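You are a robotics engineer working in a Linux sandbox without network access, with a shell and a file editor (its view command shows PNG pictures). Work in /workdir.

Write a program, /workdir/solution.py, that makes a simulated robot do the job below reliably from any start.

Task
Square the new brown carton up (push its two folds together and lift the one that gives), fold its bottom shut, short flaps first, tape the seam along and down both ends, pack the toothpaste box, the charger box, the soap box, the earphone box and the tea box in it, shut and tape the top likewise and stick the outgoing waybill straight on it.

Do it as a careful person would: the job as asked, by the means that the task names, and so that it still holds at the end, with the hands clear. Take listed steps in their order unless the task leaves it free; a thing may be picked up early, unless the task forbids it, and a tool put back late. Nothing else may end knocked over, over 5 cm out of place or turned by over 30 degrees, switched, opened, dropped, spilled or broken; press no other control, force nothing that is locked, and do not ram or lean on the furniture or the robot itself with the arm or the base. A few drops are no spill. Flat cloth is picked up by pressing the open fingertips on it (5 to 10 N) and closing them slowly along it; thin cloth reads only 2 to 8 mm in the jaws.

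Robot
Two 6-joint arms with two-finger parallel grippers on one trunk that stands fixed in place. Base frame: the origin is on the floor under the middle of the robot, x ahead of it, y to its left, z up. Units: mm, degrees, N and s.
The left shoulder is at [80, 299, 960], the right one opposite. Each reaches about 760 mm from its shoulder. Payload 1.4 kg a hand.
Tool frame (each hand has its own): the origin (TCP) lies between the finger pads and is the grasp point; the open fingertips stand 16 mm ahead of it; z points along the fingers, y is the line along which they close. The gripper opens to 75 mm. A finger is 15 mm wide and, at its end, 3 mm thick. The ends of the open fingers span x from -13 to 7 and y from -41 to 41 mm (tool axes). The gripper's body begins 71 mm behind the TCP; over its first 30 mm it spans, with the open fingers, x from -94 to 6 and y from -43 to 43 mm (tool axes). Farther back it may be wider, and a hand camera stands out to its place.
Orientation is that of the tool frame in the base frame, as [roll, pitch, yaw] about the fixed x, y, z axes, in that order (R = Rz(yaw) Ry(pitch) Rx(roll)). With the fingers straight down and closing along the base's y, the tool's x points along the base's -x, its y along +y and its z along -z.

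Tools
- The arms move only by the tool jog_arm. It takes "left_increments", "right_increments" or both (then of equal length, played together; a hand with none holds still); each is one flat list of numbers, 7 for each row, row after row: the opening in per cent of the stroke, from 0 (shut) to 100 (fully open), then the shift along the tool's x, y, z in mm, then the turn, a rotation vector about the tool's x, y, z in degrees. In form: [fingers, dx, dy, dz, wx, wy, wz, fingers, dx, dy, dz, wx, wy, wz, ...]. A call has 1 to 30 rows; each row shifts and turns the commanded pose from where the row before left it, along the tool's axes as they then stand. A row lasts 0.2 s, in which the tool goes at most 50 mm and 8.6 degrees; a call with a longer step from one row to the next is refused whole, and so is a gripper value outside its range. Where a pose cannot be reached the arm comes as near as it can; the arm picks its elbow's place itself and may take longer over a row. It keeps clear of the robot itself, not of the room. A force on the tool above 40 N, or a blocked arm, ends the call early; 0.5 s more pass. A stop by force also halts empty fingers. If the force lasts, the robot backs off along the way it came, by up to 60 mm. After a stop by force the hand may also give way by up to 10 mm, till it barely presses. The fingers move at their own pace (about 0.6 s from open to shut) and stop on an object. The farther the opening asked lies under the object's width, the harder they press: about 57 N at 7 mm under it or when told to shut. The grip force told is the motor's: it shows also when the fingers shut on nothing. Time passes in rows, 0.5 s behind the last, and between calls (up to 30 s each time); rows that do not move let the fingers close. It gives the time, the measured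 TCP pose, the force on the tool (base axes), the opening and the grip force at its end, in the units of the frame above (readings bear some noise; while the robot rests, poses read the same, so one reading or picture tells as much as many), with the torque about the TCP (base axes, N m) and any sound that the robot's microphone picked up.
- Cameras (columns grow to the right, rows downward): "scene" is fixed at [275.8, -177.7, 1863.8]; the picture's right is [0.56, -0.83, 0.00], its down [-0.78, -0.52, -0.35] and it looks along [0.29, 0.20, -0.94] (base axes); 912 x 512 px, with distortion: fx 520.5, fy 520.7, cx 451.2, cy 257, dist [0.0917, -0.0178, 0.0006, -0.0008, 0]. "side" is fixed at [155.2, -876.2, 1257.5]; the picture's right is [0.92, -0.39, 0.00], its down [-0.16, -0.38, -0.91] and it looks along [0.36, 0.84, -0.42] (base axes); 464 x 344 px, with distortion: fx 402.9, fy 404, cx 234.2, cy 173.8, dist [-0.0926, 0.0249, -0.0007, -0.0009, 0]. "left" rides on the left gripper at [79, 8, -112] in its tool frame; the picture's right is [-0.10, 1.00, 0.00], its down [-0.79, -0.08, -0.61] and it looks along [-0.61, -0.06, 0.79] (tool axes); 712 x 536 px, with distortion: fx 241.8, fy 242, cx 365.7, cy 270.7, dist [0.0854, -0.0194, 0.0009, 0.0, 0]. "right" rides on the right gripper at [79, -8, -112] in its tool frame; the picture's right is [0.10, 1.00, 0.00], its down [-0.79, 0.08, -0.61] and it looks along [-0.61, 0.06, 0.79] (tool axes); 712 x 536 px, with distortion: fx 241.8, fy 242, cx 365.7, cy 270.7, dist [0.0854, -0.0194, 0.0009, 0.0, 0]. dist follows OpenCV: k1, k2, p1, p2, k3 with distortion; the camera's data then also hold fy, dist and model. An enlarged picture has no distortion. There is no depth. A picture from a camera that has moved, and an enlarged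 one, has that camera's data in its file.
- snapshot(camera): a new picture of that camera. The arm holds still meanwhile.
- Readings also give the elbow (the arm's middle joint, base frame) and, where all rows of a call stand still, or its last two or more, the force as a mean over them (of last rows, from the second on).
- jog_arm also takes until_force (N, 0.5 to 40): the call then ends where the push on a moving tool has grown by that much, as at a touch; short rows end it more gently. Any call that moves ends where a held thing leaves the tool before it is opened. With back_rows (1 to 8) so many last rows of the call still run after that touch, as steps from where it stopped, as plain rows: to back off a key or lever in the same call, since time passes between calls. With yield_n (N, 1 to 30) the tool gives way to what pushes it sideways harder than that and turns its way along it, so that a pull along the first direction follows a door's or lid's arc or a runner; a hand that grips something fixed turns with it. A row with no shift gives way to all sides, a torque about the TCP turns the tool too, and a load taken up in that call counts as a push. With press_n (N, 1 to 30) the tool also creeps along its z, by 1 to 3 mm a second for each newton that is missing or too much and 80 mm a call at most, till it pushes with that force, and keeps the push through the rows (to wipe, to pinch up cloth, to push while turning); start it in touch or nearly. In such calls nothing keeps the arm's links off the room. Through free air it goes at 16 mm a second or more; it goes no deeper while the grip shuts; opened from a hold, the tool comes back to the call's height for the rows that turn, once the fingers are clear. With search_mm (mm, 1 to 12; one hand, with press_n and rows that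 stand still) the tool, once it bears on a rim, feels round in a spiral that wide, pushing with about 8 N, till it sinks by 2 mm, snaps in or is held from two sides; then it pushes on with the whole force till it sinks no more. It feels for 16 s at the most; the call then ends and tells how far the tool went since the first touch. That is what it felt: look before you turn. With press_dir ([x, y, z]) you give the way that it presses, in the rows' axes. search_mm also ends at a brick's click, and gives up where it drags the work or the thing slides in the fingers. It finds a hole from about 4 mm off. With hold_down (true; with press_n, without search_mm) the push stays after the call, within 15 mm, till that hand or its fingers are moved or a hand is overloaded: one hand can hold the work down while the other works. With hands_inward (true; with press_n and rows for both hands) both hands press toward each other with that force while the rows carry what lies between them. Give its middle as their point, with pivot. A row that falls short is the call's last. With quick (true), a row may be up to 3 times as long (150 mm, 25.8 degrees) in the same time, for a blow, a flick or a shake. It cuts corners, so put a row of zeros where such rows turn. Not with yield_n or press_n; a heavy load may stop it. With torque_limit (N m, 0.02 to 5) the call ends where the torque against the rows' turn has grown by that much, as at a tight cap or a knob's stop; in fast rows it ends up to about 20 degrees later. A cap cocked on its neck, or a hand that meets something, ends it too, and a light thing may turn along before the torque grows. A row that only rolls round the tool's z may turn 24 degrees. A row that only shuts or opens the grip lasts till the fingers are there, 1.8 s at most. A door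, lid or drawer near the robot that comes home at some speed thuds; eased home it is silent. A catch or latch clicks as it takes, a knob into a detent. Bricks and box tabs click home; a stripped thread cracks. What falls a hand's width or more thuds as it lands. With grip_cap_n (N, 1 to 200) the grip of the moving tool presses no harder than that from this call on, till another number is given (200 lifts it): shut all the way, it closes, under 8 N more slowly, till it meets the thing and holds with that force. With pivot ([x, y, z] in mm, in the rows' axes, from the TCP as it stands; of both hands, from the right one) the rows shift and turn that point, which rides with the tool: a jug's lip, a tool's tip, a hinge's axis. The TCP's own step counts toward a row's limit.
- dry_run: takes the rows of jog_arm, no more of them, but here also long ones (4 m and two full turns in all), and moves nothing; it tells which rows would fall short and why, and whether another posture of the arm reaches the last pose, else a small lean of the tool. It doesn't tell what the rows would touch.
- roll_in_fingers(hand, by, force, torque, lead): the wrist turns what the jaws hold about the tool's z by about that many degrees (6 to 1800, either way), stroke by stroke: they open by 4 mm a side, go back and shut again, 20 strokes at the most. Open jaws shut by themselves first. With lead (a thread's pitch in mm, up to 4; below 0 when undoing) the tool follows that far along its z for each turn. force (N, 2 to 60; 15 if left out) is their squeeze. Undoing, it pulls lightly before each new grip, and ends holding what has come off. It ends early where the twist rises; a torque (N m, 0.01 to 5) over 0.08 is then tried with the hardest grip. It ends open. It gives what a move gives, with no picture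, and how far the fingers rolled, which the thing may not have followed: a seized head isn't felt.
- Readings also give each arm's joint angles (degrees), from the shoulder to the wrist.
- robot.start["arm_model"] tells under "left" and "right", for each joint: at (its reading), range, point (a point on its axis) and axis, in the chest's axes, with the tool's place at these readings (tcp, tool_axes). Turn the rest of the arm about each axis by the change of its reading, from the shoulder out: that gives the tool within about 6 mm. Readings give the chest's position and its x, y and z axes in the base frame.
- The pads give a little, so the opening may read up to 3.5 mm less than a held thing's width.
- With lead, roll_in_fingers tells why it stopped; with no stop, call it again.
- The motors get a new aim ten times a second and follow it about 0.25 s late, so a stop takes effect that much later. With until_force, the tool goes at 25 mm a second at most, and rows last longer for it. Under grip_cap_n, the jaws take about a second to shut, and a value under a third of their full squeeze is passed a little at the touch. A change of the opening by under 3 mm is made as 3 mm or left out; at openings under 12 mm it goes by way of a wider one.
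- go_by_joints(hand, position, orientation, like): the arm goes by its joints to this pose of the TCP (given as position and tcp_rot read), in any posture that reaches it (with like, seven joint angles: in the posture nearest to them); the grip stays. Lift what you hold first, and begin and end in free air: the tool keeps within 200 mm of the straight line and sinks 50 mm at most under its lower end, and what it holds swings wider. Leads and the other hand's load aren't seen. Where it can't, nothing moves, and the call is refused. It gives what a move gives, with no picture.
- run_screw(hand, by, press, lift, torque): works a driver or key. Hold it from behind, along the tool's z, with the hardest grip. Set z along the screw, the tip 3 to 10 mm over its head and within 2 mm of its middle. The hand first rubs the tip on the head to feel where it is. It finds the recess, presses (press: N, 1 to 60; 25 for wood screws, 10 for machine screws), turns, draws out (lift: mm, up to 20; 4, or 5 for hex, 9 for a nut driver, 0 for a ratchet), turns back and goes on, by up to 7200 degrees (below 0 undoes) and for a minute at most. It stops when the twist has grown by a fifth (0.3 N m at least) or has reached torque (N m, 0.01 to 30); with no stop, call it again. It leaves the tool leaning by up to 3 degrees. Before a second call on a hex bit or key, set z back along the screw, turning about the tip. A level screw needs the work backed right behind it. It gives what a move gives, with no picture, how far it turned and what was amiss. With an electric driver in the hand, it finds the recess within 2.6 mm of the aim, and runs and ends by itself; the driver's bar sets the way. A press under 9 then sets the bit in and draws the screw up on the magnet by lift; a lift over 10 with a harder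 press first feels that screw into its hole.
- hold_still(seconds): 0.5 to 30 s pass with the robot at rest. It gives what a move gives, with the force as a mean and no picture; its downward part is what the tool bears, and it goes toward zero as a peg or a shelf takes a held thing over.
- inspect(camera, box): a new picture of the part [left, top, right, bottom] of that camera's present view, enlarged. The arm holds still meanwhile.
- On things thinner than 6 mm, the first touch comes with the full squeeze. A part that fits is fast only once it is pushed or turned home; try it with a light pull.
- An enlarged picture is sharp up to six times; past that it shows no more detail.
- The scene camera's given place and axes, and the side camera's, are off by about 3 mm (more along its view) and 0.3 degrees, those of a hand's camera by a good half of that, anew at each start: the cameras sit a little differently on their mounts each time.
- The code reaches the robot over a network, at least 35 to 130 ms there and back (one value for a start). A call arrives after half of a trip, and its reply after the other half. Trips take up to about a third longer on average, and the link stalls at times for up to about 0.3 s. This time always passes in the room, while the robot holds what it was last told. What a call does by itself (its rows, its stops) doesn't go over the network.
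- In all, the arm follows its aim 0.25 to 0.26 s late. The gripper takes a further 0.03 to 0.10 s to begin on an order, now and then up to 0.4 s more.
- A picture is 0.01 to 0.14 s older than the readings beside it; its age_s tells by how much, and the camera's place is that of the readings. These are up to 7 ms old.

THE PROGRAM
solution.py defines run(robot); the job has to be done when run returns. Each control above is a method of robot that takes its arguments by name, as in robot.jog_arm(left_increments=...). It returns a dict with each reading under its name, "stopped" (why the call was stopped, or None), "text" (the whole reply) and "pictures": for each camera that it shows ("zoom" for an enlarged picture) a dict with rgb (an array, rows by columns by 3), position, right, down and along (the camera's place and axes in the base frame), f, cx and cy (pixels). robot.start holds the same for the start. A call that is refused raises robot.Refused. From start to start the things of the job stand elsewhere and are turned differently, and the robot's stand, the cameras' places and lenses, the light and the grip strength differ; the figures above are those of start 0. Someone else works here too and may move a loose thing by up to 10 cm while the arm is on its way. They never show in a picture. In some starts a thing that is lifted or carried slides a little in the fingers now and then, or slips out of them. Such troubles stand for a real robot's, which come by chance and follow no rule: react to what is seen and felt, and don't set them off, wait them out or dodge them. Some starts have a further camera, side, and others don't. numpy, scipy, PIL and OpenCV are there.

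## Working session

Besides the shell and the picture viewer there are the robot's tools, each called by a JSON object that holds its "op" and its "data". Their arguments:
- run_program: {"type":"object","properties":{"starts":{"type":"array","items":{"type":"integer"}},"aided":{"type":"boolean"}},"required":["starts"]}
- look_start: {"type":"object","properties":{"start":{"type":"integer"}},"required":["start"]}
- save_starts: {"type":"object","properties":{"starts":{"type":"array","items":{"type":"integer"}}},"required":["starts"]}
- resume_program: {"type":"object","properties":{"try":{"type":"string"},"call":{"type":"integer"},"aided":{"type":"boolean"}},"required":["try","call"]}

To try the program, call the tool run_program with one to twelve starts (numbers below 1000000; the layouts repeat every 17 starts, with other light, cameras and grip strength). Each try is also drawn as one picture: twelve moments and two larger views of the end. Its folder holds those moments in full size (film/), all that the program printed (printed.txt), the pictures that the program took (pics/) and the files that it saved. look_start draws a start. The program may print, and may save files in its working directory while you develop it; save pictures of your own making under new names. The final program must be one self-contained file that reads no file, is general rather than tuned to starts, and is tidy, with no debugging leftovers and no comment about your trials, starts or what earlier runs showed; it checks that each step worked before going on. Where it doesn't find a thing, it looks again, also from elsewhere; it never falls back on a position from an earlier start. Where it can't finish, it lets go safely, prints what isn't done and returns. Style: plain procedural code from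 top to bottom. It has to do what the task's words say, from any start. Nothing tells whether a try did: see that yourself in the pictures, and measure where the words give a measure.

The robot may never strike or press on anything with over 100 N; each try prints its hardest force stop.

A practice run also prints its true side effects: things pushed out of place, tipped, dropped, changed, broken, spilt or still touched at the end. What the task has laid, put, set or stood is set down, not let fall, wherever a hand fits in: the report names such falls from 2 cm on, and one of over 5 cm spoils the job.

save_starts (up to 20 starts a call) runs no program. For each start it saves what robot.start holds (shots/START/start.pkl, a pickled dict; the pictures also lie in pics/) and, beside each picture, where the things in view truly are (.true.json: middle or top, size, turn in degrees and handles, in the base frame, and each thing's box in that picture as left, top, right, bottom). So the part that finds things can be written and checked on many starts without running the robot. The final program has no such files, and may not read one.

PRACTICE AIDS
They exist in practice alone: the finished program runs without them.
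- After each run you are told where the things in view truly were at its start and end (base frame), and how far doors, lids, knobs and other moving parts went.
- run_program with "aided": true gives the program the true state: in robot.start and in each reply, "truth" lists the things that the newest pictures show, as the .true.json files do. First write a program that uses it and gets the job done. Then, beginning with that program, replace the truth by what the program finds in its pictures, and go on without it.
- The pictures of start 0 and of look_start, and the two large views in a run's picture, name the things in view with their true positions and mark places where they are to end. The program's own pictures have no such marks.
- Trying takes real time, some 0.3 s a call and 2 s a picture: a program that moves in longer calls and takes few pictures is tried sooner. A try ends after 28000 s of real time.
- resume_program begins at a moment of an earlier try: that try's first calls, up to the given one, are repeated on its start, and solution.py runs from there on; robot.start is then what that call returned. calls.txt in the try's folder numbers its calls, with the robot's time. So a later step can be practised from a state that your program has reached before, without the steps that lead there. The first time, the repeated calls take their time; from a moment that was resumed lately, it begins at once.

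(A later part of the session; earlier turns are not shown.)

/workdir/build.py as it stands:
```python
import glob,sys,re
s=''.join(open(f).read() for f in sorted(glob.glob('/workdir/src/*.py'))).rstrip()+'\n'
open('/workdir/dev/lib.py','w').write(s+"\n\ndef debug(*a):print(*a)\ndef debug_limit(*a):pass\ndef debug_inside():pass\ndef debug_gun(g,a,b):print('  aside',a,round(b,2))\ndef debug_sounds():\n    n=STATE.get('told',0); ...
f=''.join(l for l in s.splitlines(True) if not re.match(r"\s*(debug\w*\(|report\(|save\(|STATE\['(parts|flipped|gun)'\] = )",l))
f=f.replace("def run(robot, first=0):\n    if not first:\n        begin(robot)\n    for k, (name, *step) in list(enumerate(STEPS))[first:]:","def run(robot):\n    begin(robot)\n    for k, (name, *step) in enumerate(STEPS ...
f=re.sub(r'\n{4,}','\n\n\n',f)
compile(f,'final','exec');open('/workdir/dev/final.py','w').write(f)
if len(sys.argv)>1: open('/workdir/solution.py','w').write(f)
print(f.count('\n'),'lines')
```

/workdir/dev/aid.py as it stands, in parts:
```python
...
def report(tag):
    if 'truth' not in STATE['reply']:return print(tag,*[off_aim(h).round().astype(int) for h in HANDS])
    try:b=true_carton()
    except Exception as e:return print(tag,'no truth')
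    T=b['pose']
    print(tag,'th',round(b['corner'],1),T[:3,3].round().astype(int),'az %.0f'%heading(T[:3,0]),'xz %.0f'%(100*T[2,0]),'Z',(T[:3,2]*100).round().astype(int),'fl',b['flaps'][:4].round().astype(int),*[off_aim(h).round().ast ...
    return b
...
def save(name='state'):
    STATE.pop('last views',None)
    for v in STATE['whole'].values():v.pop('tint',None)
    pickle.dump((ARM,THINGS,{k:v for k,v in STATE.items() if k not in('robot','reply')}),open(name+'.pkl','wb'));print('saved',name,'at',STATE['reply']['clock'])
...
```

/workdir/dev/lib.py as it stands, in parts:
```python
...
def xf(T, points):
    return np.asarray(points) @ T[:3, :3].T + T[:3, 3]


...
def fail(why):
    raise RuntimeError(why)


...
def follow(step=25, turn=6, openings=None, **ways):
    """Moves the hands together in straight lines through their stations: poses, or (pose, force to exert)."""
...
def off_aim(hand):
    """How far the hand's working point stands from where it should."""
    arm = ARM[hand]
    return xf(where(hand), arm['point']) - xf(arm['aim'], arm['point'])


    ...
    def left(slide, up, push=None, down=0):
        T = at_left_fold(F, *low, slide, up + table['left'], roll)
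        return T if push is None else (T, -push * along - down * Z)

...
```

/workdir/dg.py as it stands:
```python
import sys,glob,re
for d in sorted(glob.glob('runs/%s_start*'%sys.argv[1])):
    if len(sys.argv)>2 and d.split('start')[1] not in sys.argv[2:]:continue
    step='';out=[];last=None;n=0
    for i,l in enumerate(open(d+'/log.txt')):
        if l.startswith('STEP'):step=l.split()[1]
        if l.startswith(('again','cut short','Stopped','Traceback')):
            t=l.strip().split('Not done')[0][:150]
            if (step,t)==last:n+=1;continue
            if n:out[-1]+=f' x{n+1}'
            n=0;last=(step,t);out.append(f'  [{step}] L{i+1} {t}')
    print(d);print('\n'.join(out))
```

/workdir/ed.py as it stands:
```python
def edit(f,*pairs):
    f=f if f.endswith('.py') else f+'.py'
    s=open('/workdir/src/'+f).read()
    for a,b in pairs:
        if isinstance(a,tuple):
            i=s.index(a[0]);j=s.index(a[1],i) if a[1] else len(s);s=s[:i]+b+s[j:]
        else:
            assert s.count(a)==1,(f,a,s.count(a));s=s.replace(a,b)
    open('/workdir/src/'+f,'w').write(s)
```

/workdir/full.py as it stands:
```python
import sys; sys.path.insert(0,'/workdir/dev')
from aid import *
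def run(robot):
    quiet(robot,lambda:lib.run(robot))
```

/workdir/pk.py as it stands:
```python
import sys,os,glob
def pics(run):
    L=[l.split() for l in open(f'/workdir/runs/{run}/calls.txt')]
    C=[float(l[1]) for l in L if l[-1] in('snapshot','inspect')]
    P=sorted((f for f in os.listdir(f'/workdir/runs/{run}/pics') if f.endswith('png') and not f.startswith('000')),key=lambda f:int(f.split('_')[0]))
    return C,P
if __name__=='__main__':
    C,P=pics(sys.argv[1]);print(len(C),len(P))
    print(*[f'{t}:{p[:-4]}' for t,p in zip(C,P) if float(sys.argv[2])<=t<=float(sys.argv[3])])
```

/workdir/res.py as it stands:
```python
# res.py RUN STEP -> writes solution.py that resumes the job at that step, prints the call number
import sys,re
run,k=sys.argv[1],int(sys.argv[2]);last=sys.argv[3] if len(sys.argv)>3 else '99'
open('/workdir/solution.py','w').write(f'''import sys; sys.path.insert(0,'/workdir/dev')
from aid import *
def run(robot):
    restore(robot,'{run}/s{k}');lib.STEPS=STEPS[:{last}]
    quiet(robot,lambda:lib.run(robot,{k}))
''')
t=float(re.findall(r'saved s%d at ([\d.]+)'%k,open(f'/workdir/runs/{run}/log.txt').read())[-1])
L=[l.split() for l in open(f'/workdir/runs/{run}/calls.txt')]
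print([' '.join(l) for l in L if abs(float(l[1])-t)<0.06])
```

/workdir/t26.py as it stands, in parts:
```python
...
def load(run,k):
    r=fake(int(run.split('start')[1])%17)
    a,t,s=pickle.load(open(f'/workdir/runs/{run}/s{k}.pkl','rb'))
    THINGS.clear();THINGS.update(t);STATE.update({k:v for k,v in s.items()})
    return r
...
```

```bash
cd /workdir && grep -n "follow(8, right=\[holding" good_127.py runs/139_start90/solution.py dev/lib.py; grep -n "again" runs/139_*/log.txt | grep -v "again lower\|again pick" | cut -c1-220; grep -n "saved s22" -A30 runs/139_start92/log.txt | cut -c1-160
```

```text
good_127.py:2332:    follow(8, right=[holding, (holding, -12 * Z)])
dev/lib.py:2435:    follow(8, right=[holding, (holding, -10 * Z)])
runs/139_start112/log.txt:471:again: stopped in row 2 (right hand): the force on the tool passed its limit at 40 N (the readings are from after the stop); the commanded pose is now the measured one
runs/139_start91/log.txt:492:again: stopped in row 11 (right hand): the arm was blocked (hand on something outside); the commanded pose is now the measured one
runs/139_start92/log.txt:53:again, moved
runs/139_start94/log.txt:31:again: stopped in row 2 (left hand): the force on the tool passed its limit at 40 N (the readings are from after the stop); the commanded pose is now the measured one
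runs/139_start94/log.txt:262:again: the toothpaste box cannot be gripped
runs/139_start94/log.txt:291:again: the toothpaste box cannot be gripped
runs/139_start94/log.txt:320:again: the toothpaste box cannot be gripped
runs/139_start94/log.txt:349:again: the toothpaste box cannot be gripped
runs/139_start94/log.txt:378:again: the toothpaste box cannot be gripped
runs/139_start96/log.txt:7:again: the charger box is not to be seen
460:saved s22 at 1575.6
461-STEP 22 rub the waybill down
462-  label [-3.1 -1.  -0.2  1.6] 1.0 0.97
463-hold the carton 35 11
464-press on the label 42 72
465-dab th 91.9 [417  34 802] az 51 xz -0 Z [  0   1 100] fl [90 90 90 90] [-5  4 -6] [0 2 1] give 31 110
466-dab th 91.9 [417  34 802] az 51 xz -0 Z [  0   1 100] fl [90 90 90 90] [-5  5 -6] [0 3 1] give 31 110
467-dab th 91.9 [417  34 802] az 51 xz -0 Z [  0   1 100] fl [90 90 90 90] [-4  5 -6] [0 3 0] give 32 110
468-stroke th 91.9 [417  34 802] az 51 xz -0 Z [  0   1 100] fl [90 90 90 90] [-4  7 -6] [0 3 1] give 35 110
469-stroke th 91.9 [417  34 802] az 51 xz -0 Z [  0   1 100] fl [90 90 90 90] [-5  7 -6] [0 3 1] give 34 110
470-stroke th 91.9 [417  34 802] az 51 xz -0 Z [  0   1 100] fl [90 90 90 90] [-4  6 -6] [0 3 0] give 36 110
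471-stroke th 91.9 [417  34 802] az 51 xz -0 Z [  0   1 100] fl [90 90 90 90] [-4  6 -6] [0 3 0] give 36 110
472-stroke th 91.9 [417  34 802] az 51 xz -0 Z [  0   1 100] fl [90 90 90 90] [-6  7 -6] [0 3 0] give 34 110
473-stroke th 91.9 [417  34 802] az 51 xz -0 Z [  0   1 100] fl [90 90 90 90] [-8  5 -6] [0 3 0] give 35 110
474-stroke th 91.9 [417  34 802] az 51 xz -0 Z [  0   1 100] fl [90 90 90 90] [ 0 10 -6] [0 3 0] give 34 110
475-stroke th 91.9 [417  34 802] az 51 xz -0 Z [  0   1 100] fl [90 90 90 90] [-6  4 -6] [0 3 0] give 39 110
476-stroke th 91.9 [418  34 802] az 51 xz -0 Z [  0   1 100] fl [90 90 90 90] [-7  7 -6] [0 3 0] give 33 110
477-stroke th 91.9 [418  34 802] az 51 xz -0 Z [  0   1 100] fl [90 90 90 90] [-9  6 -6] [0 3 1] give 34 110
478-  found [412.  31.] 50.8 91.7 [90. 90. 90. 90. 90. 90. 90. 90.] 0.99
479-rest th 91.9 [417  35 802] az 51 xz -0 Z [  1   0 100] fl [90 90 90 90] [-2  0  4] [ 1 -1  2] give 6 4
480-  label [-3.  -0.5 -0.2  1.3] 0.98 0.97
481-saved s23 at 1653.5
482-Done.
```

```bash
cd /workdir && cp full.py solution.py
```

```text
(no output)
```

{"op": "run_program", "data": {"starts": [206,209], "aided": true}}

```text
start 206: the program ran to its end; ended at 1733 s after 1464 calls; force stops 0; side effects: none; picture: runs/142_start206/film.png
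truly, at the start (base frame, mm): new brown carton middle [509.0, 150.0, 752.0], turned -91.0 degrees; toothpaste box middle [387.0, 363.0, 767.0], turned 108.0 degrees; new brown carton inside top [465.0, 152.0, 828.0], turned -91.0 degrees; charger box middle [661.0, 464.0, 767.0], turned -62.0 degrees; soap box middle [537.0, 459.0, 765.0], turned -123.0 degrees; earphone box middle [710.0, 148.0, 764.0], turned 177.0 degrees; tea box middle [566.0, 330.0, 770.0], turned 38.0 degrees; outgoing waybill middle [380.0, -389.0, 825.0], turned -87.0 degrees; label feeder middle [416.0, -387.0, 787.0], turned -87.0 degrees; new brown carton left bottom flap middle [425.0, 188.0, 758.0], turned to 0.0 degrees (shut 90.0, open 0.0); new brown carton front bottom flap middle [421.0, 153.0, 752.0], turned to 0.0 degrees (shut 90.0, open 0.0); new brown carton left wall middle [510.0, 186.0, 758.0], turned to 2.0 degrees (shut 90.0, open 0.0); door lever middle [189.0, 622.0, 1021.0], turned to -0.0 degrees (shut 0.0, open 40.0); new brown carton left top flap middle [595.0, 184.0, 758.0], turned to 0.0 degrees (shut 90.0, open 0.0); folded orange t-shirt middle [548.0, -583.0, 781.0], turned -89.0 degrees; new brown carton back bottom flap middle [417.0, 3.0, 761.0], turned to 0.0 degrees (shut 90.0, open 0.0)
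truly, at the end (base frame, mm): new brown carton middle [523.0, -9.0, 802.0], turned -128.0 degrees; new brown carton inside top [462.0, 38.0, 758.0], turned -128.0 degrees; earphone box middle [402.0, 10.0, 801.0], turned 51.0 degrees; outgoing waybill middle [487.0, 10.0, 855.0], turned -38.0 degrees; door lever middle [189.0, 622.0, 1021.0], turned to -0.0 degrees (shut 0.0, open 40.0); label feeder middle [416.0, -387.0, 787.0], turned -87.0 degrees; new brown carton back wall middle [399.0, 83.0, 802.0], turned to 91.7 degrees (shut 90.0, open 0.0); new brown carton back top flap middle [429.0, 59.0, 853.0], turned to 89.6 degrees (shut 90.0, open 0.0); new brown carton right wall middle [392.0, -51.0, 802.0], turned to 88.3 degrees (shut 90.0, open 0.0); new brown carton right top flap middle [414.0, -20.0, 849.0], turned to 90.0 degrees (shut 90.0, open 0.0); new brown carton left top flap middle [507.0, 94.0, 849.0], turned to 90.3 degrees (shut 90.0, open 0.0); new brown carton left wall middle [530.0, 125.0, 802.0], turned to 88.3 degrees (shut 90.0, open 0.0); new brown carton right bottom flap middle [414.0, -20.0, 755.0], turned to 89.7 degrees (shut 90.0, open 0.0); new brown carton front top flap middle [493.0, 14.0, 853.0], turned to 90.3 degrees (shut 90.0, open 0.0); door middle [-100.0, 622.0, 999.0], turned to 0.0 degrees (shut 0.0, open 100.0)
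truly, parts that move: new brown carton left bottom flap turns from 90 (shut) to 0 (open) degrees: 0 at the start, 0 to 150.4 on the way, 89.7 at the end; new brown carton front bottom flap turns from 90 (shut) to 0 (open) degrees: 0 at the start, -0.3 to 90.4 on the way, 90 at the end; new brown carton left wall turns from 90 (shut) to 0 (open) degrees: 2 at the start, 2 to 109.1 on the way, 88.3 at the end; door lever turns from 0 (shut) to 40 (open) degrees: -0 at the start, -0 to -0 on the way, -0 at the end; new brown carton left top flap turns from 90 (shut) to 0 (open) degrees: 0 at the start, 0 to 151.1 on the way, 90.3 at the end; new brown carton back bottom flap turns from 90 (shut) to 0 (open) degrees: 0 at the start, -10.8 to 90.4 on the way, 90 at the end; new brown carton right bottom flap turns from 90 (shut) to 0 (open) degrees: -0 at the start, -0.3 to 145.3 on the way, 89.7 at the end; door turns from 0 (shut) to 100 (open) degrees: 0 at the start, 0 to 0 on the way, 0 at the end
STEP 22 rub the waybill down | cuts 0 retries 1 | Done.

start 209: the program ran to its end; ended at 1732 s after 1504 calls; force stops 0; side effects: none; picture: runs/142_start209/film.png
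truly, at the start (base frame, mm): new brown carton middle [350.0, 60.0, 752.0], turned -90.0 degrees; toothpaste box middle [250.0, 403.0, 767.0], turned -106.0 degrees; new brown carton inside top [305.0, 60.0, 828.0], turned -90.0 degrees; charger box middle [538.0, 76.0, 767.0], turned -22.0 degrees; soap box middle [374.0, 387.0, 765.0], turned 83.0 degrees; earphone box middle [506.0, 279.0, 764.0], turned 173.0 degrees; tea box middle [236.0, 237.0, 770.0], turned -86.0 degrees; outgoing waybill middle [340.0, -455.0, 825.0], turned -90.0 degrees; new brown carton back bottom flap middle [261.0, -90.0, 761.0], turned to 0.0 degrees (shut 90.0, open 0.0); new brown carton front bottom flap middle [261.0, 60.0, 752.0], turned to 0.0 degrees (shut 90.0, open 0.0); new brown carton back wall middle [350.0, -90.0, 761.0], turned to 178.0 degrees (shut 90.0, open 0.0); new brown carton right bottom flap middle [265.0, -125.0, 754.0], turned to -0.0 degrees (shut 90.0, open 0.0); new brown carton left bottom flap middle [265.0, 95.0, 758.0], turned to 0.0 degrees (shut 90.0, open 0.0); new brown carton right wall middle [350.0, -125.0, 754.0], turned to 2.0 degrees (shut 90.0, open 0.0); new brown carton left wall middle [350.0, 95.0, 758.0], turned to 2.0 degrees (shut 90.0, open 0.0); new brown carton back top flap middle [439.0, -90.0, 761.0], turned to 0.0 degrees (shut 90.0, open 0.0)
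truly, at the end (base frame, mm): new brown carton middle [538.0, 45.0, 802.0], turned -132.0 degrees; earphone box middle [416.0, 78.0, 801.0], turned 48.0 degrees; tea box middle [486.0, 64.0, 811.0], turned 48.0 degrees; outgoing waybill middle [507.0, 71.0, 855.0], turned -41.0 degrees; door lever middle [39.0, 522.0, 1021.0], turned to -0.0 degrees (shut 0.0, open 40.0); blue tape gun middle [396.0, -313.0, 779.0], turned 9.0 degrees; label feeder middle [376.0, -455.0, 787.0], turned -90.0 degrees; new brown carton back wall middle [423.0, 147.0, 802.0], turned to 89.8 degrees (shut 90.0, open 0.0); new brown carton back top flap middle [452.0, 122.0, 853.0], turned to 89.6 degrees (shut 90.0, open 0.0); new brown carton right top flap middle [432.0, 41.0, 849.0], turned to 90.0 degrees (shut 90.0, open 0.0); new brown carton left top flap middle [529.0, 152.0, 849.0], turned to 90.0 degrees (shut 90.0, open 0.0); new brown carton right wall middle [406.0, 13.0, 802.0], turned to 90.2 degrees (shut 90.0, open 0.0); new brown carton front top flap middle [509.0, 70.0, 853.0], turned to 90.3 degrees (shut 90.0, open 0.0); new brown carton left wall middle [555.0, 180.0, 802.0], turned to 90.2 degrees (shut 90.0, open 0.0); new brown carton right bottom flap middle [432.0, 41.0, 755.0], turned to 89.7 degrees (shut 90.0, open 0.0)
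truly, parts that move: new brown carton back bottom flap turns from 90 (shut) to 0 (open) degrees: 0 at the start, -10.5 to 90.4 on the way, 90 at the end; new brown carton front bottom flap turns from 90 (shut) to 0 (open) degrees: 0 at the start, 0 to 90.4 on the way, 90 at the end; new brown carton back wall turns from 90 (shut) to 0 (open) degrees: 178 at the start, 45 to 178 on the way, 89.8 at the end; new brown carton right bottom flap turns from 90 (shut) to 0 (open) degrees: -0 at the start, -0.2 to 140.6 on the way, 89.7 at the end; new brown carton left bottom flap turns from 90 (shut) to 0 (open) degrees: 0 at the start, 0 to 149.1 on the way, 89.7 at the end; new brown carton right wall turns from 90 (shut) to 0 (open) degrees: 2 at the start, 2 to 135 on the way, 90.2 at the end; new brown carton left wall turns from 90 (shut) to 0 (open) degrees: 2 at the start, 2 to 110.5 on the way, 90.2 at the end; new brown carton back top flap turns from 90 (shut) to 0 (open) degrees: 0 at the start, -6.6 to 90.3 on the way, 89.6 at the end
STEP 22 rub the waybill down | cuts 0 retries 1 | Done.
```

```bash
cd /workdir; for s in 206 209; do grep "saved s22" -A30 runs/142_start$s/log.txt | cut -c1-160; done; python dg.py 142
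```

```text
saved s22 at 1656.2
STEP 22 rub the waybill down
  label [-3.8 -2.7 -0.1  0.6] 1.0 0.98
hold the carton 35 11
press on the label 41 78
dab th 91.7 [456  30 802] az 51 xz -0 Z [  0   1 100] fl [90 90 90 90] [1 1 1] [ 2 -2 -1] give 44 89
dab th 91.7 [456  30 802] az 51 xz -0 Z [  0   1 100] fl [90 90 90 90] [2 1 1] [ 2 -2 -1] give 45 89
dab th 91.7 [456  30 802] az 51 xz -0 Z [  0   1 100] fl [90 90 90 90] [0 0 2] [ 2 -2 -1] give 45 89
stroke th 91.7 [456  31 802] az 51 xz -0 Z [  0   1 100] fl [90 90 90 90] [7 4 1] [ 2 -2 -1] give 44 89
stroke th 91.7 [456  31 802] az 51 xz -0 Z [  0   1 100] fl [90 90 90 90] [ 1 -4  1] [ 2 -2 -1] give 49 89
stroke th 91.7 [457  32 802] az 51 xz -0 Z [  0   1 100] fl [90 90 90 90] [4 1 1] [ 2 -2 -1] give 47 89
stroke th 91.7 [458  32 802] az 51 xz -0 Z [  0   1 100] fl [90 90 90 90] [2 0 1] [ 2 -2 -1] give 47 89
stroke th 91.7 [458  32 802] az 51 xz -0 Z [  0   1 100] fl [90 90 90 90] [ 1 -3  1] [ 2 -2 -1] give 47 89
stroke th 91.7 [458  33 802] az 51 xz -0 Z [  0   1 100] fl [90 90 90 90] [ 0 -4  1] [ 2 -2 -1] give 47 89
stroke th 91.7 [460  34 802] az 51 xz -0 Z [  0   1 100] fl [90 90 90 90] [ 1 -2  2] [ 2 -3 -1] give 50 89
stroke th 91.7 [460  36 802] az 52 xz -0 Z [  0   0 100] fl [90 90 90 90] [ 2 -1  1] [ 2 -3 -1] give 49 89
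stroke th 91.7 [461  36 802] az 52 xz -0 Z [  0   1 100] fl [90 90 90 90] [3 0 1] [ 3 -2 -1] give 44 90
stroke th 91.7 [461  36 802] az 52 xz -0 Z [  0   1 100] fl [90 90 90 90] [ 2 -2  1] [ 3 -2 -1] give 45 90
  found [453.  37.] 51.8 91.5 [90. 90. 90. 90. 90. 90. 90. 90.] 0.97
rest th 91.7 [461  37 802] az 52 xz -0 Z [  0   0 100] fl [90 90 90 90] [ 0  2 -1] [-2  2  2] give 6 3
  label [-3.6 -2.4 -0.1  0.3] 1.0 0.98
saved s23 at 1732.2
Done.
saved s22 at 1656.5
STEP 22 rub the waybill down
  label [-2.9 -0.4 -0.2  1. ] 1.0 0.98
hold the carton 35 11
press on the label 42 76
dab th 89.8 [413  28 802] az 45 xz -0 Z [  0   1 100] fl [90 90 90 90] [-2  2 -7] [-1  1  0] give 32 92
dab th 89.8 [413  28 802] az 45 xz -0 Z [  0   1 100] fl [90 90 90 90] [-2  5 -7] [-1  1  0] give 31 92
dab th 89.8 [413  28 802] az 45 xz -0 Z [  0   1 100] fl [90 90 90 90] [-1  3 -7] [-1  1  0] give 32 92
stroke th 89.8 [413  29 802] az 45 xz -0 Z [  0   1 100] fl [90 90 90 90] [-7  5 -7] [-1  1  0] give 38 92
stroke th 89.8 [414  29 802] az 45 xz -0 Z [  0   1 100] fl [90 90 90 90] [-6  4 -8] [0 1 0] give 39 92
stroke th 89.8 [414  30 802] az 45 xz -0 Z [  0   1 100] fl [90 90 90 90] [-5  4 -7] [0 1 0] give 39 92
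stroke th 89.8 [414  30 802] az 45 xz -0 Z [  0   1 100] fl [90 90 90 90] [-5  4 -8] [0 1 0] give 40 92
stroke th 89.8 [415  31 802] az 45 xz -0 Z [  0   1 100] fl [90 90 90 90] [-8  4 -7] [0 1 0] give 38 92
stroke th 89.8 [417  33 802] az 45 xz -0 Z [  0   1 100] fl [90 90 90 90] [-8  4 -8] [0 1 0] give 38 92
stroke th 89.8 [419  35 802] az 45 xz -0 Z [  0   1 100] fl [90 90 90 90] [-5  6 -7] [0 1 0] give 40 92
stroke th 89.8 [420  36 802] az 46 xz -0 Z [  0   1 100] fl [90 90 90 90] [-7  4 -7] [0 1 0] give 42 92
stroke th 89.8 [451  67 802] az 47 xz -1 Z [  0   1 100] fl [90 90 90 90] [ 0 10 -8] [-52 -34 -65] give 30 7
stroke th 89.8 [481  96 802] az 48 xz -0 Z [  0   1 100] fl [90 90 90 90] [-1  7 -8] [-52 -34 -65] give 33 7
  found [473.  93.] 48.2 89.8 [90. 90. 90. 90. 90. 90. 90. 90.] 0.99
rest th 89.8 [480  96 802] az 48 xz -1 Z [  0   0 100] fl [90 90 90 90] [-3  3 -2] [-2 -4  3] give 4 2
  label [-1.1  2.3 -0.2  0.8] 1.0 0.98
saved s23 at 1731.5
Done.
runs/142_start206
  [13] L266 again pick
runs/142_start209
  [15] L310 again lower 12
```

```bash
cd /workdir && python - <<'E'
from ed import edit
edit('l_label',("xf(P, [-92, 0, 0])","xf(P, [-74, 30, 0])"),
("follow(8, right=[holding, (holding, -10 * Z)])","follow(8, right=[holding, (holding, -10.5 * Z)])"),
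("left(x, y, 0, -6 * Z)]\n","left(x, y, 0, -5 * Z)]\n"),
("0, 4 * along - 6 * Z)])\n            report('stroke')\n","0, 3.5 * along - 5 * Z)])\n            report('stroke')\n            if off_aim('right')[2] < -20:\n                fail('the carton slides from under the hand that holds it')\n"))
E
python build.py; python res.py 142_start209 22
```

```text
2482 lines
['1448 1656.5 s jog_arm']
```

{"op": "resume_program", "data": {"try": "142_start209", "call": 1448, "aided": true}}

```text
start 209: the program ran to its end; ended at 1732 s after 53 calls; force stops 0; side effects: none; picture: runs/143_start209/film.png
truly, at the start (base frame, mm): new brown carton middle [350.0, 60.0, 752.0], turned -90.0 degrees; toothpaste box middle [250.0, 403.0, 767.0], turned -106.0 degrees; new brown carton inside top [305.0, 60.0, 828.0], turned -90.0 degrees; charger box middle [538.0, 76.0, 767.0], turned -22.0 degrees; soap box middle [374.0, 387.0, 765.0], turned 83.0 degrees; earphone box middle [506.0, 279.0, 764.0], turned 173.0 degrees; tea box middle [236.0, 237.0, 770.0], turned -86.0 degrees; outgoing waybill middle [340.0, -455.0, 825.0], turned -90.0 degrees; new brown carton back bottom flap middle [261.0, -90.0, 761.0], turned to 0.0 degrees (shut 90.0, open 0.0); new brown carton front bottom flap middle [261.0, 60.0, 752.0], turned to 0.0 degrees (shut 90.0, open 0.0); new brown carton back wall middle [350.0, -90.0, 761.0], turned to 178.0 degrees (shut 90.0, open 0.0); new brown carton right bottom flap middle [265.0, -125.0, 754.0], turned to -0.0 degrees (shut 90.0, open 0.0); new brown carton left bottom flap middle [265.0, 95.0, 758.0], turned to 0.0 degrees (shut 90.0, open 0.0); new brown carton right wall middle [350.0, -125.0, 754.0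], turned to 2.0 degrees (shut 90.0, open 0.0); new brown carton left wall middle [350.0, 95.0, 758.0], turned to 2.0 degrees (shut 90.0, open 0.0); new brown carton back top flap middle [439.0, -90.0, 761.0], turned to 0.0 degrees (shut 90.0, open 0.0)
truly, at the end (base frame, mm): new brown carton middle [469.0, -24.0, 802.0], turned -135.0 degrees; toothpaste box middle [429.0, -5.0, 774.0], turned 43.0 degrees; new brown carton inside top [415.0, 30.0, 758.0], turned -135.0 degrees; charger box middle [405.0, 67.0, 773.0], turned 46.0 degrees; soap box middle [344.0, 7.0, 772.0], turned -134.0 degrees; earphone box middle [350.0, 17.0, 801.0], turned 45.0 degrees; tea box middle [419.0, -2.0, 811.0], turned 44.0 degrees; outgoing waybill middle [440.0, 4.0, 855.0], turned -45.0 degrees; door lever middle [39.0, 522.0, 1021.0], turned to -0.0 degrees (shut 0.0, open 40.0); blue tape gun middle [396.0, -313.0, 779.0], turned 9.0 degrees; label feeder middle [376.0, -455.0, 787.0], turned -90.0 degrees; new brown carton back wall middle [361.0, 85.0, 802.0], turned to 89.8 degrees (shut 90.0, open 0.0); new brown carton back top flap middle [388.0, 58.0, 853.0], turned to 89.6 degrees (shut 90.0, open 0.0); new brown carton right wall middle [336.0, -48.0, 802.0], turned to 90.2 degrees (shut 90.0, open 0.0); new brown carton right top flap middle [363.0, -21.0, 849.0], turned to 90.0 degrees (shut 90.0, open 0.0); new brown carton left top flap middle [467.0, 83.0, 849.0], turned to 90.0 degrees (shut 90.0, open 0.0)
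truly, parts that move: new brown carton back bottom flap turns from 90 (shut) to 0 (open) degrees: 0 at the start, -10.5 to 90.4 on the way, 90 at the end; new brown carton front bottom flap turns from 90 (shut) to 0 (open) degrees: 0 at the start, 0 to 90.4 on the way, 90 at the end; new brown carton back wall turns from 90 (shut) to 0 (open) degrees: 178 at the start, 45 to 178 on the way, 89.8 at the end; new brown carton right bottom flap turns from 90 (shut) to 0 (open) degrees: -0 at the start, -0.2 to 140.6 on the way, 89.7 at the end; new brown carton left bottom flap turns from 90 (shut) to 0 (open) degrees: 0 at the start, 0 to 149.1 on the way, 89.7 at the end; new brown carton right wall turns from 90 (shut) to 0 (open) degrees: 2 at the start, 2 to 135 on the way, 90.2 at the end; new brown carton left wall turns from 90 (shut) to 0 (open) degrees: 2 at the start, 2 to 135 on the way, 90.2 at the end; new brown carton back top flap turns from 90 (shut) to 0 (open) degrees: 0 at the start, -6.6 to 90.3 on the way, 89.6 at the end
STEP 22 rub the waybill down | cuts 0 retries 0 | Done.
```

```bash
cd /workdir; cut -c1-160 runs/143_start209/log.txt; python res.py 142_start206 22
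```

```text
STEP 22 rub the waybill down
  label [-2.9 -0.4 -0.2  0.8] 0.98 0.98
hold the carton 35 11
press on the label 42 76
dab th 89.8 [413  29 802] az 45 xz -0 Z [  0   0 100] fl [90 90 90 90] [-3  3 -7] [1 1 0] give 26 100
dab th 89.8 [413  29 802] az 45 xz 0 Z [  0   0 100] fl [90 90 90 90] [-1  3 -7] [1 1 0] give 27 100
dab th 89.8 [413  29 802] az 45 xz 0 Z [  0   0 100] fl [90 90 90 90] [-2  4 -7] [1 1 0] give 27 100
stroke th 89.8 [413  29 802] az 45 xz -0 Z [  0   0 100] fl [90 90 90 90] [-5  5 -7] [1 1 0] give 32 100
stroke th 89.8 [414  29 802] az 45 xz 0 Z [ -1   0 100] fl [90 90 90 90] [-4  4 -7] [1 1 0] give 32 100
stroke th 89.8 [414  29 802] az 45 xz 0 Z [ -1   0 100] fl [90 90 90 90] [-2  7 -7] [1 1 0] give 30 100
stroke th 89.8 [414  30 802] az 45 xz 0 Z [ -1   0 100] fl [90 90 90 90] [-5  3 -7] [1 1 0] give 34 100
stroke th 89.8 [414  30 802] az 45 xz -0 Z [  0   0 100] fl [90 90 90 90] [-4  5 -7] [2 1 0] give 30 100
stroke th 89.8 [414  30 802] az 45 xz 1 Z [  0   0 100] fl [90 90 90 90] [-7  4 -7] [2 1 0] give 32 100
stroke th 89.8 [415  30 802] az 45 xz 0 Z [ -1   1 100] fl [90 90 90 90] [-4  5 -7] [2 1 0] give 33 100
stroke th 89.8 [415  31 802] az 45 xz 0 Z [ -1   0 100] fl [90 90 90 90] [-4  4 -7] [2 1 0] give 34 100
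stroke th 89.8 [415  31 802] az 45 xz -0 Z [  0   0 100] fl [90 90 90 90] [-5  3 -7] [2 1 0] give 31 100
stroke th 89.8 [415  31 801] az 45 xz 1 Z [  0   0 100] fl [90 90 90 90] [-6  2 -7] [2 1 0] give 32 100
  found [410.  30.] 44.8 89.9 [90. 90. 90. 90. 90. 90. 90. 90.] 0.99
rest th 89.8 [415  31 801] az 45 xz -0 Z [  0   1 100] fl [90 90 90 90] [-3  1 -1] [-2 -2  2] give 3 3
  label [-3.2  0.2 -0.2  0.6] 0.99 0.98
saved s23 at 1731.7
Done.
['1408 1656.2 s jog_arm']
```

```bash
cd /workdir && cat > vf.py <<'E'
# vf.py RUN... : montage of bottom taped / packed / finished for unaided runs
import sys,json,glob,numpy as np,cv2
from PIL import Image,ImageDraw
from pk import pics
rows=[]
runs=[d.split('/')[-1] for a in sys.argv[1:] for d in sorted(glob.glob(f'/workdir/runs/{a}*'))]
for run in runs:
    C,P=pics(run);d=f'/workdir/runs/{run}/pics/'
    L=[l.split() for l in open(f'/workdir/runs/{run}/calls.txt')]
    W=[float(b[1]) for a,b in zip(L,L[1:]) if b[-1]=='hold_still' and float(b[1])-float(a[1])>9.5]
    Z=[(t,p) for t,p in zip(C,P) if 'zoom' in p and json.load(open(d+p[:-3]+'json'))['position'][2]>1500]
    k=int(np.argmax(np.diff(W)));a,b=W[k],W[k+1]
    def orange(p):
        im=np.asarray(Image.open(d+p).convert('RGB')).astype(float)+4;h,w=im.shape[:2];im=im[h//3:2*h//3,2*w//5:3*w//5]
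        return (np.log(im[...,0]/im[...,2])>1.0).mean()*((im.max(2)<70).mean()<0.02)
    cand=[(t,p) for t,p in Z if a+80<t<a+330]
    gaps=[(t,p) for (t0,_),(t,p) in zip(cand,cand[1:]) if t-t0>25]
    bottom=max(gaps or cand,key=lambda x:orange(x[1])-(x[0]-a)/1e4)
    packed=[x for x in Z if x[0]<b-10]
    dark=lambda p:(np.asarray(Image.open(d+p).convert('RGB').resize((90,50)))[8:42,25:65].max(2)<60).mean()
    packed=min(packed[-3:],key=lambda x:dark(x[1])-x[0]/1e5)
    tiles=[]
    for (t,p),f in ((bottom,0.62),(packed,0.62),(Z[-1],1)):
        im=Image.open(d+p).convert('RGB');w,h=im.size;r=h*f/2
        im=im.crop((w/2-r*1.2,h/2-r,w/2+r*1.2,h/2+r)).resize((264,220));ImageDraw.Draw(im).text((3,3),f'{run[9:]} {t:.0f}s',fill='yellow');tiles.append(np.asarray(im))
    rows.append(np.hstack(tiles))
if len(rows)%2:rows.append(np.zeros_like(rows[0]))
Image.fromarray(np.vstack([np.hstack(rows[i:i+2]) for i in range(0,len(rows),2)])).save('/workdir/view/m.png')
E
python vf.py 141; python build.py x; cp solution.py cand_144.py
```

```text
2482 lines
```

View /workdir/view/m.png

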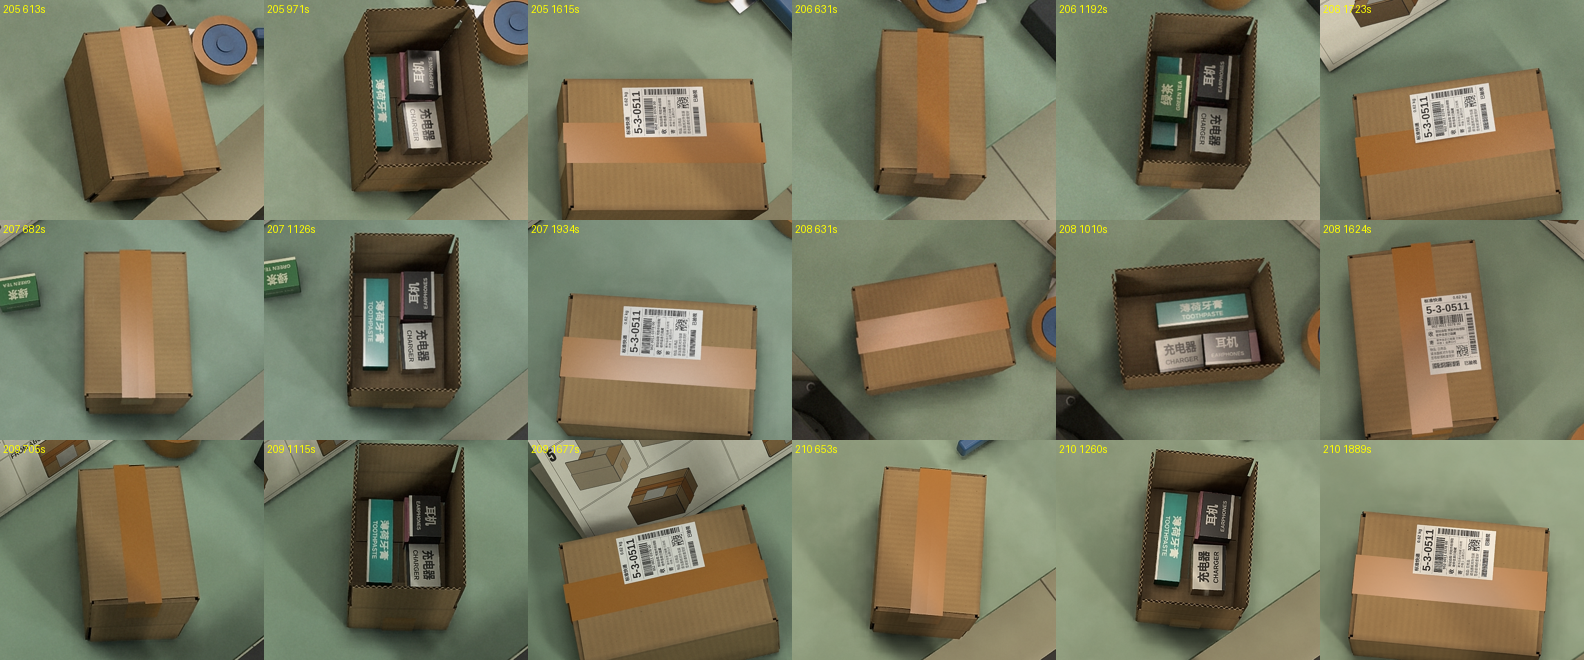

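```bash
cd /workdir
cmp solution.py cand_144.py
```

```text
(no output)
```

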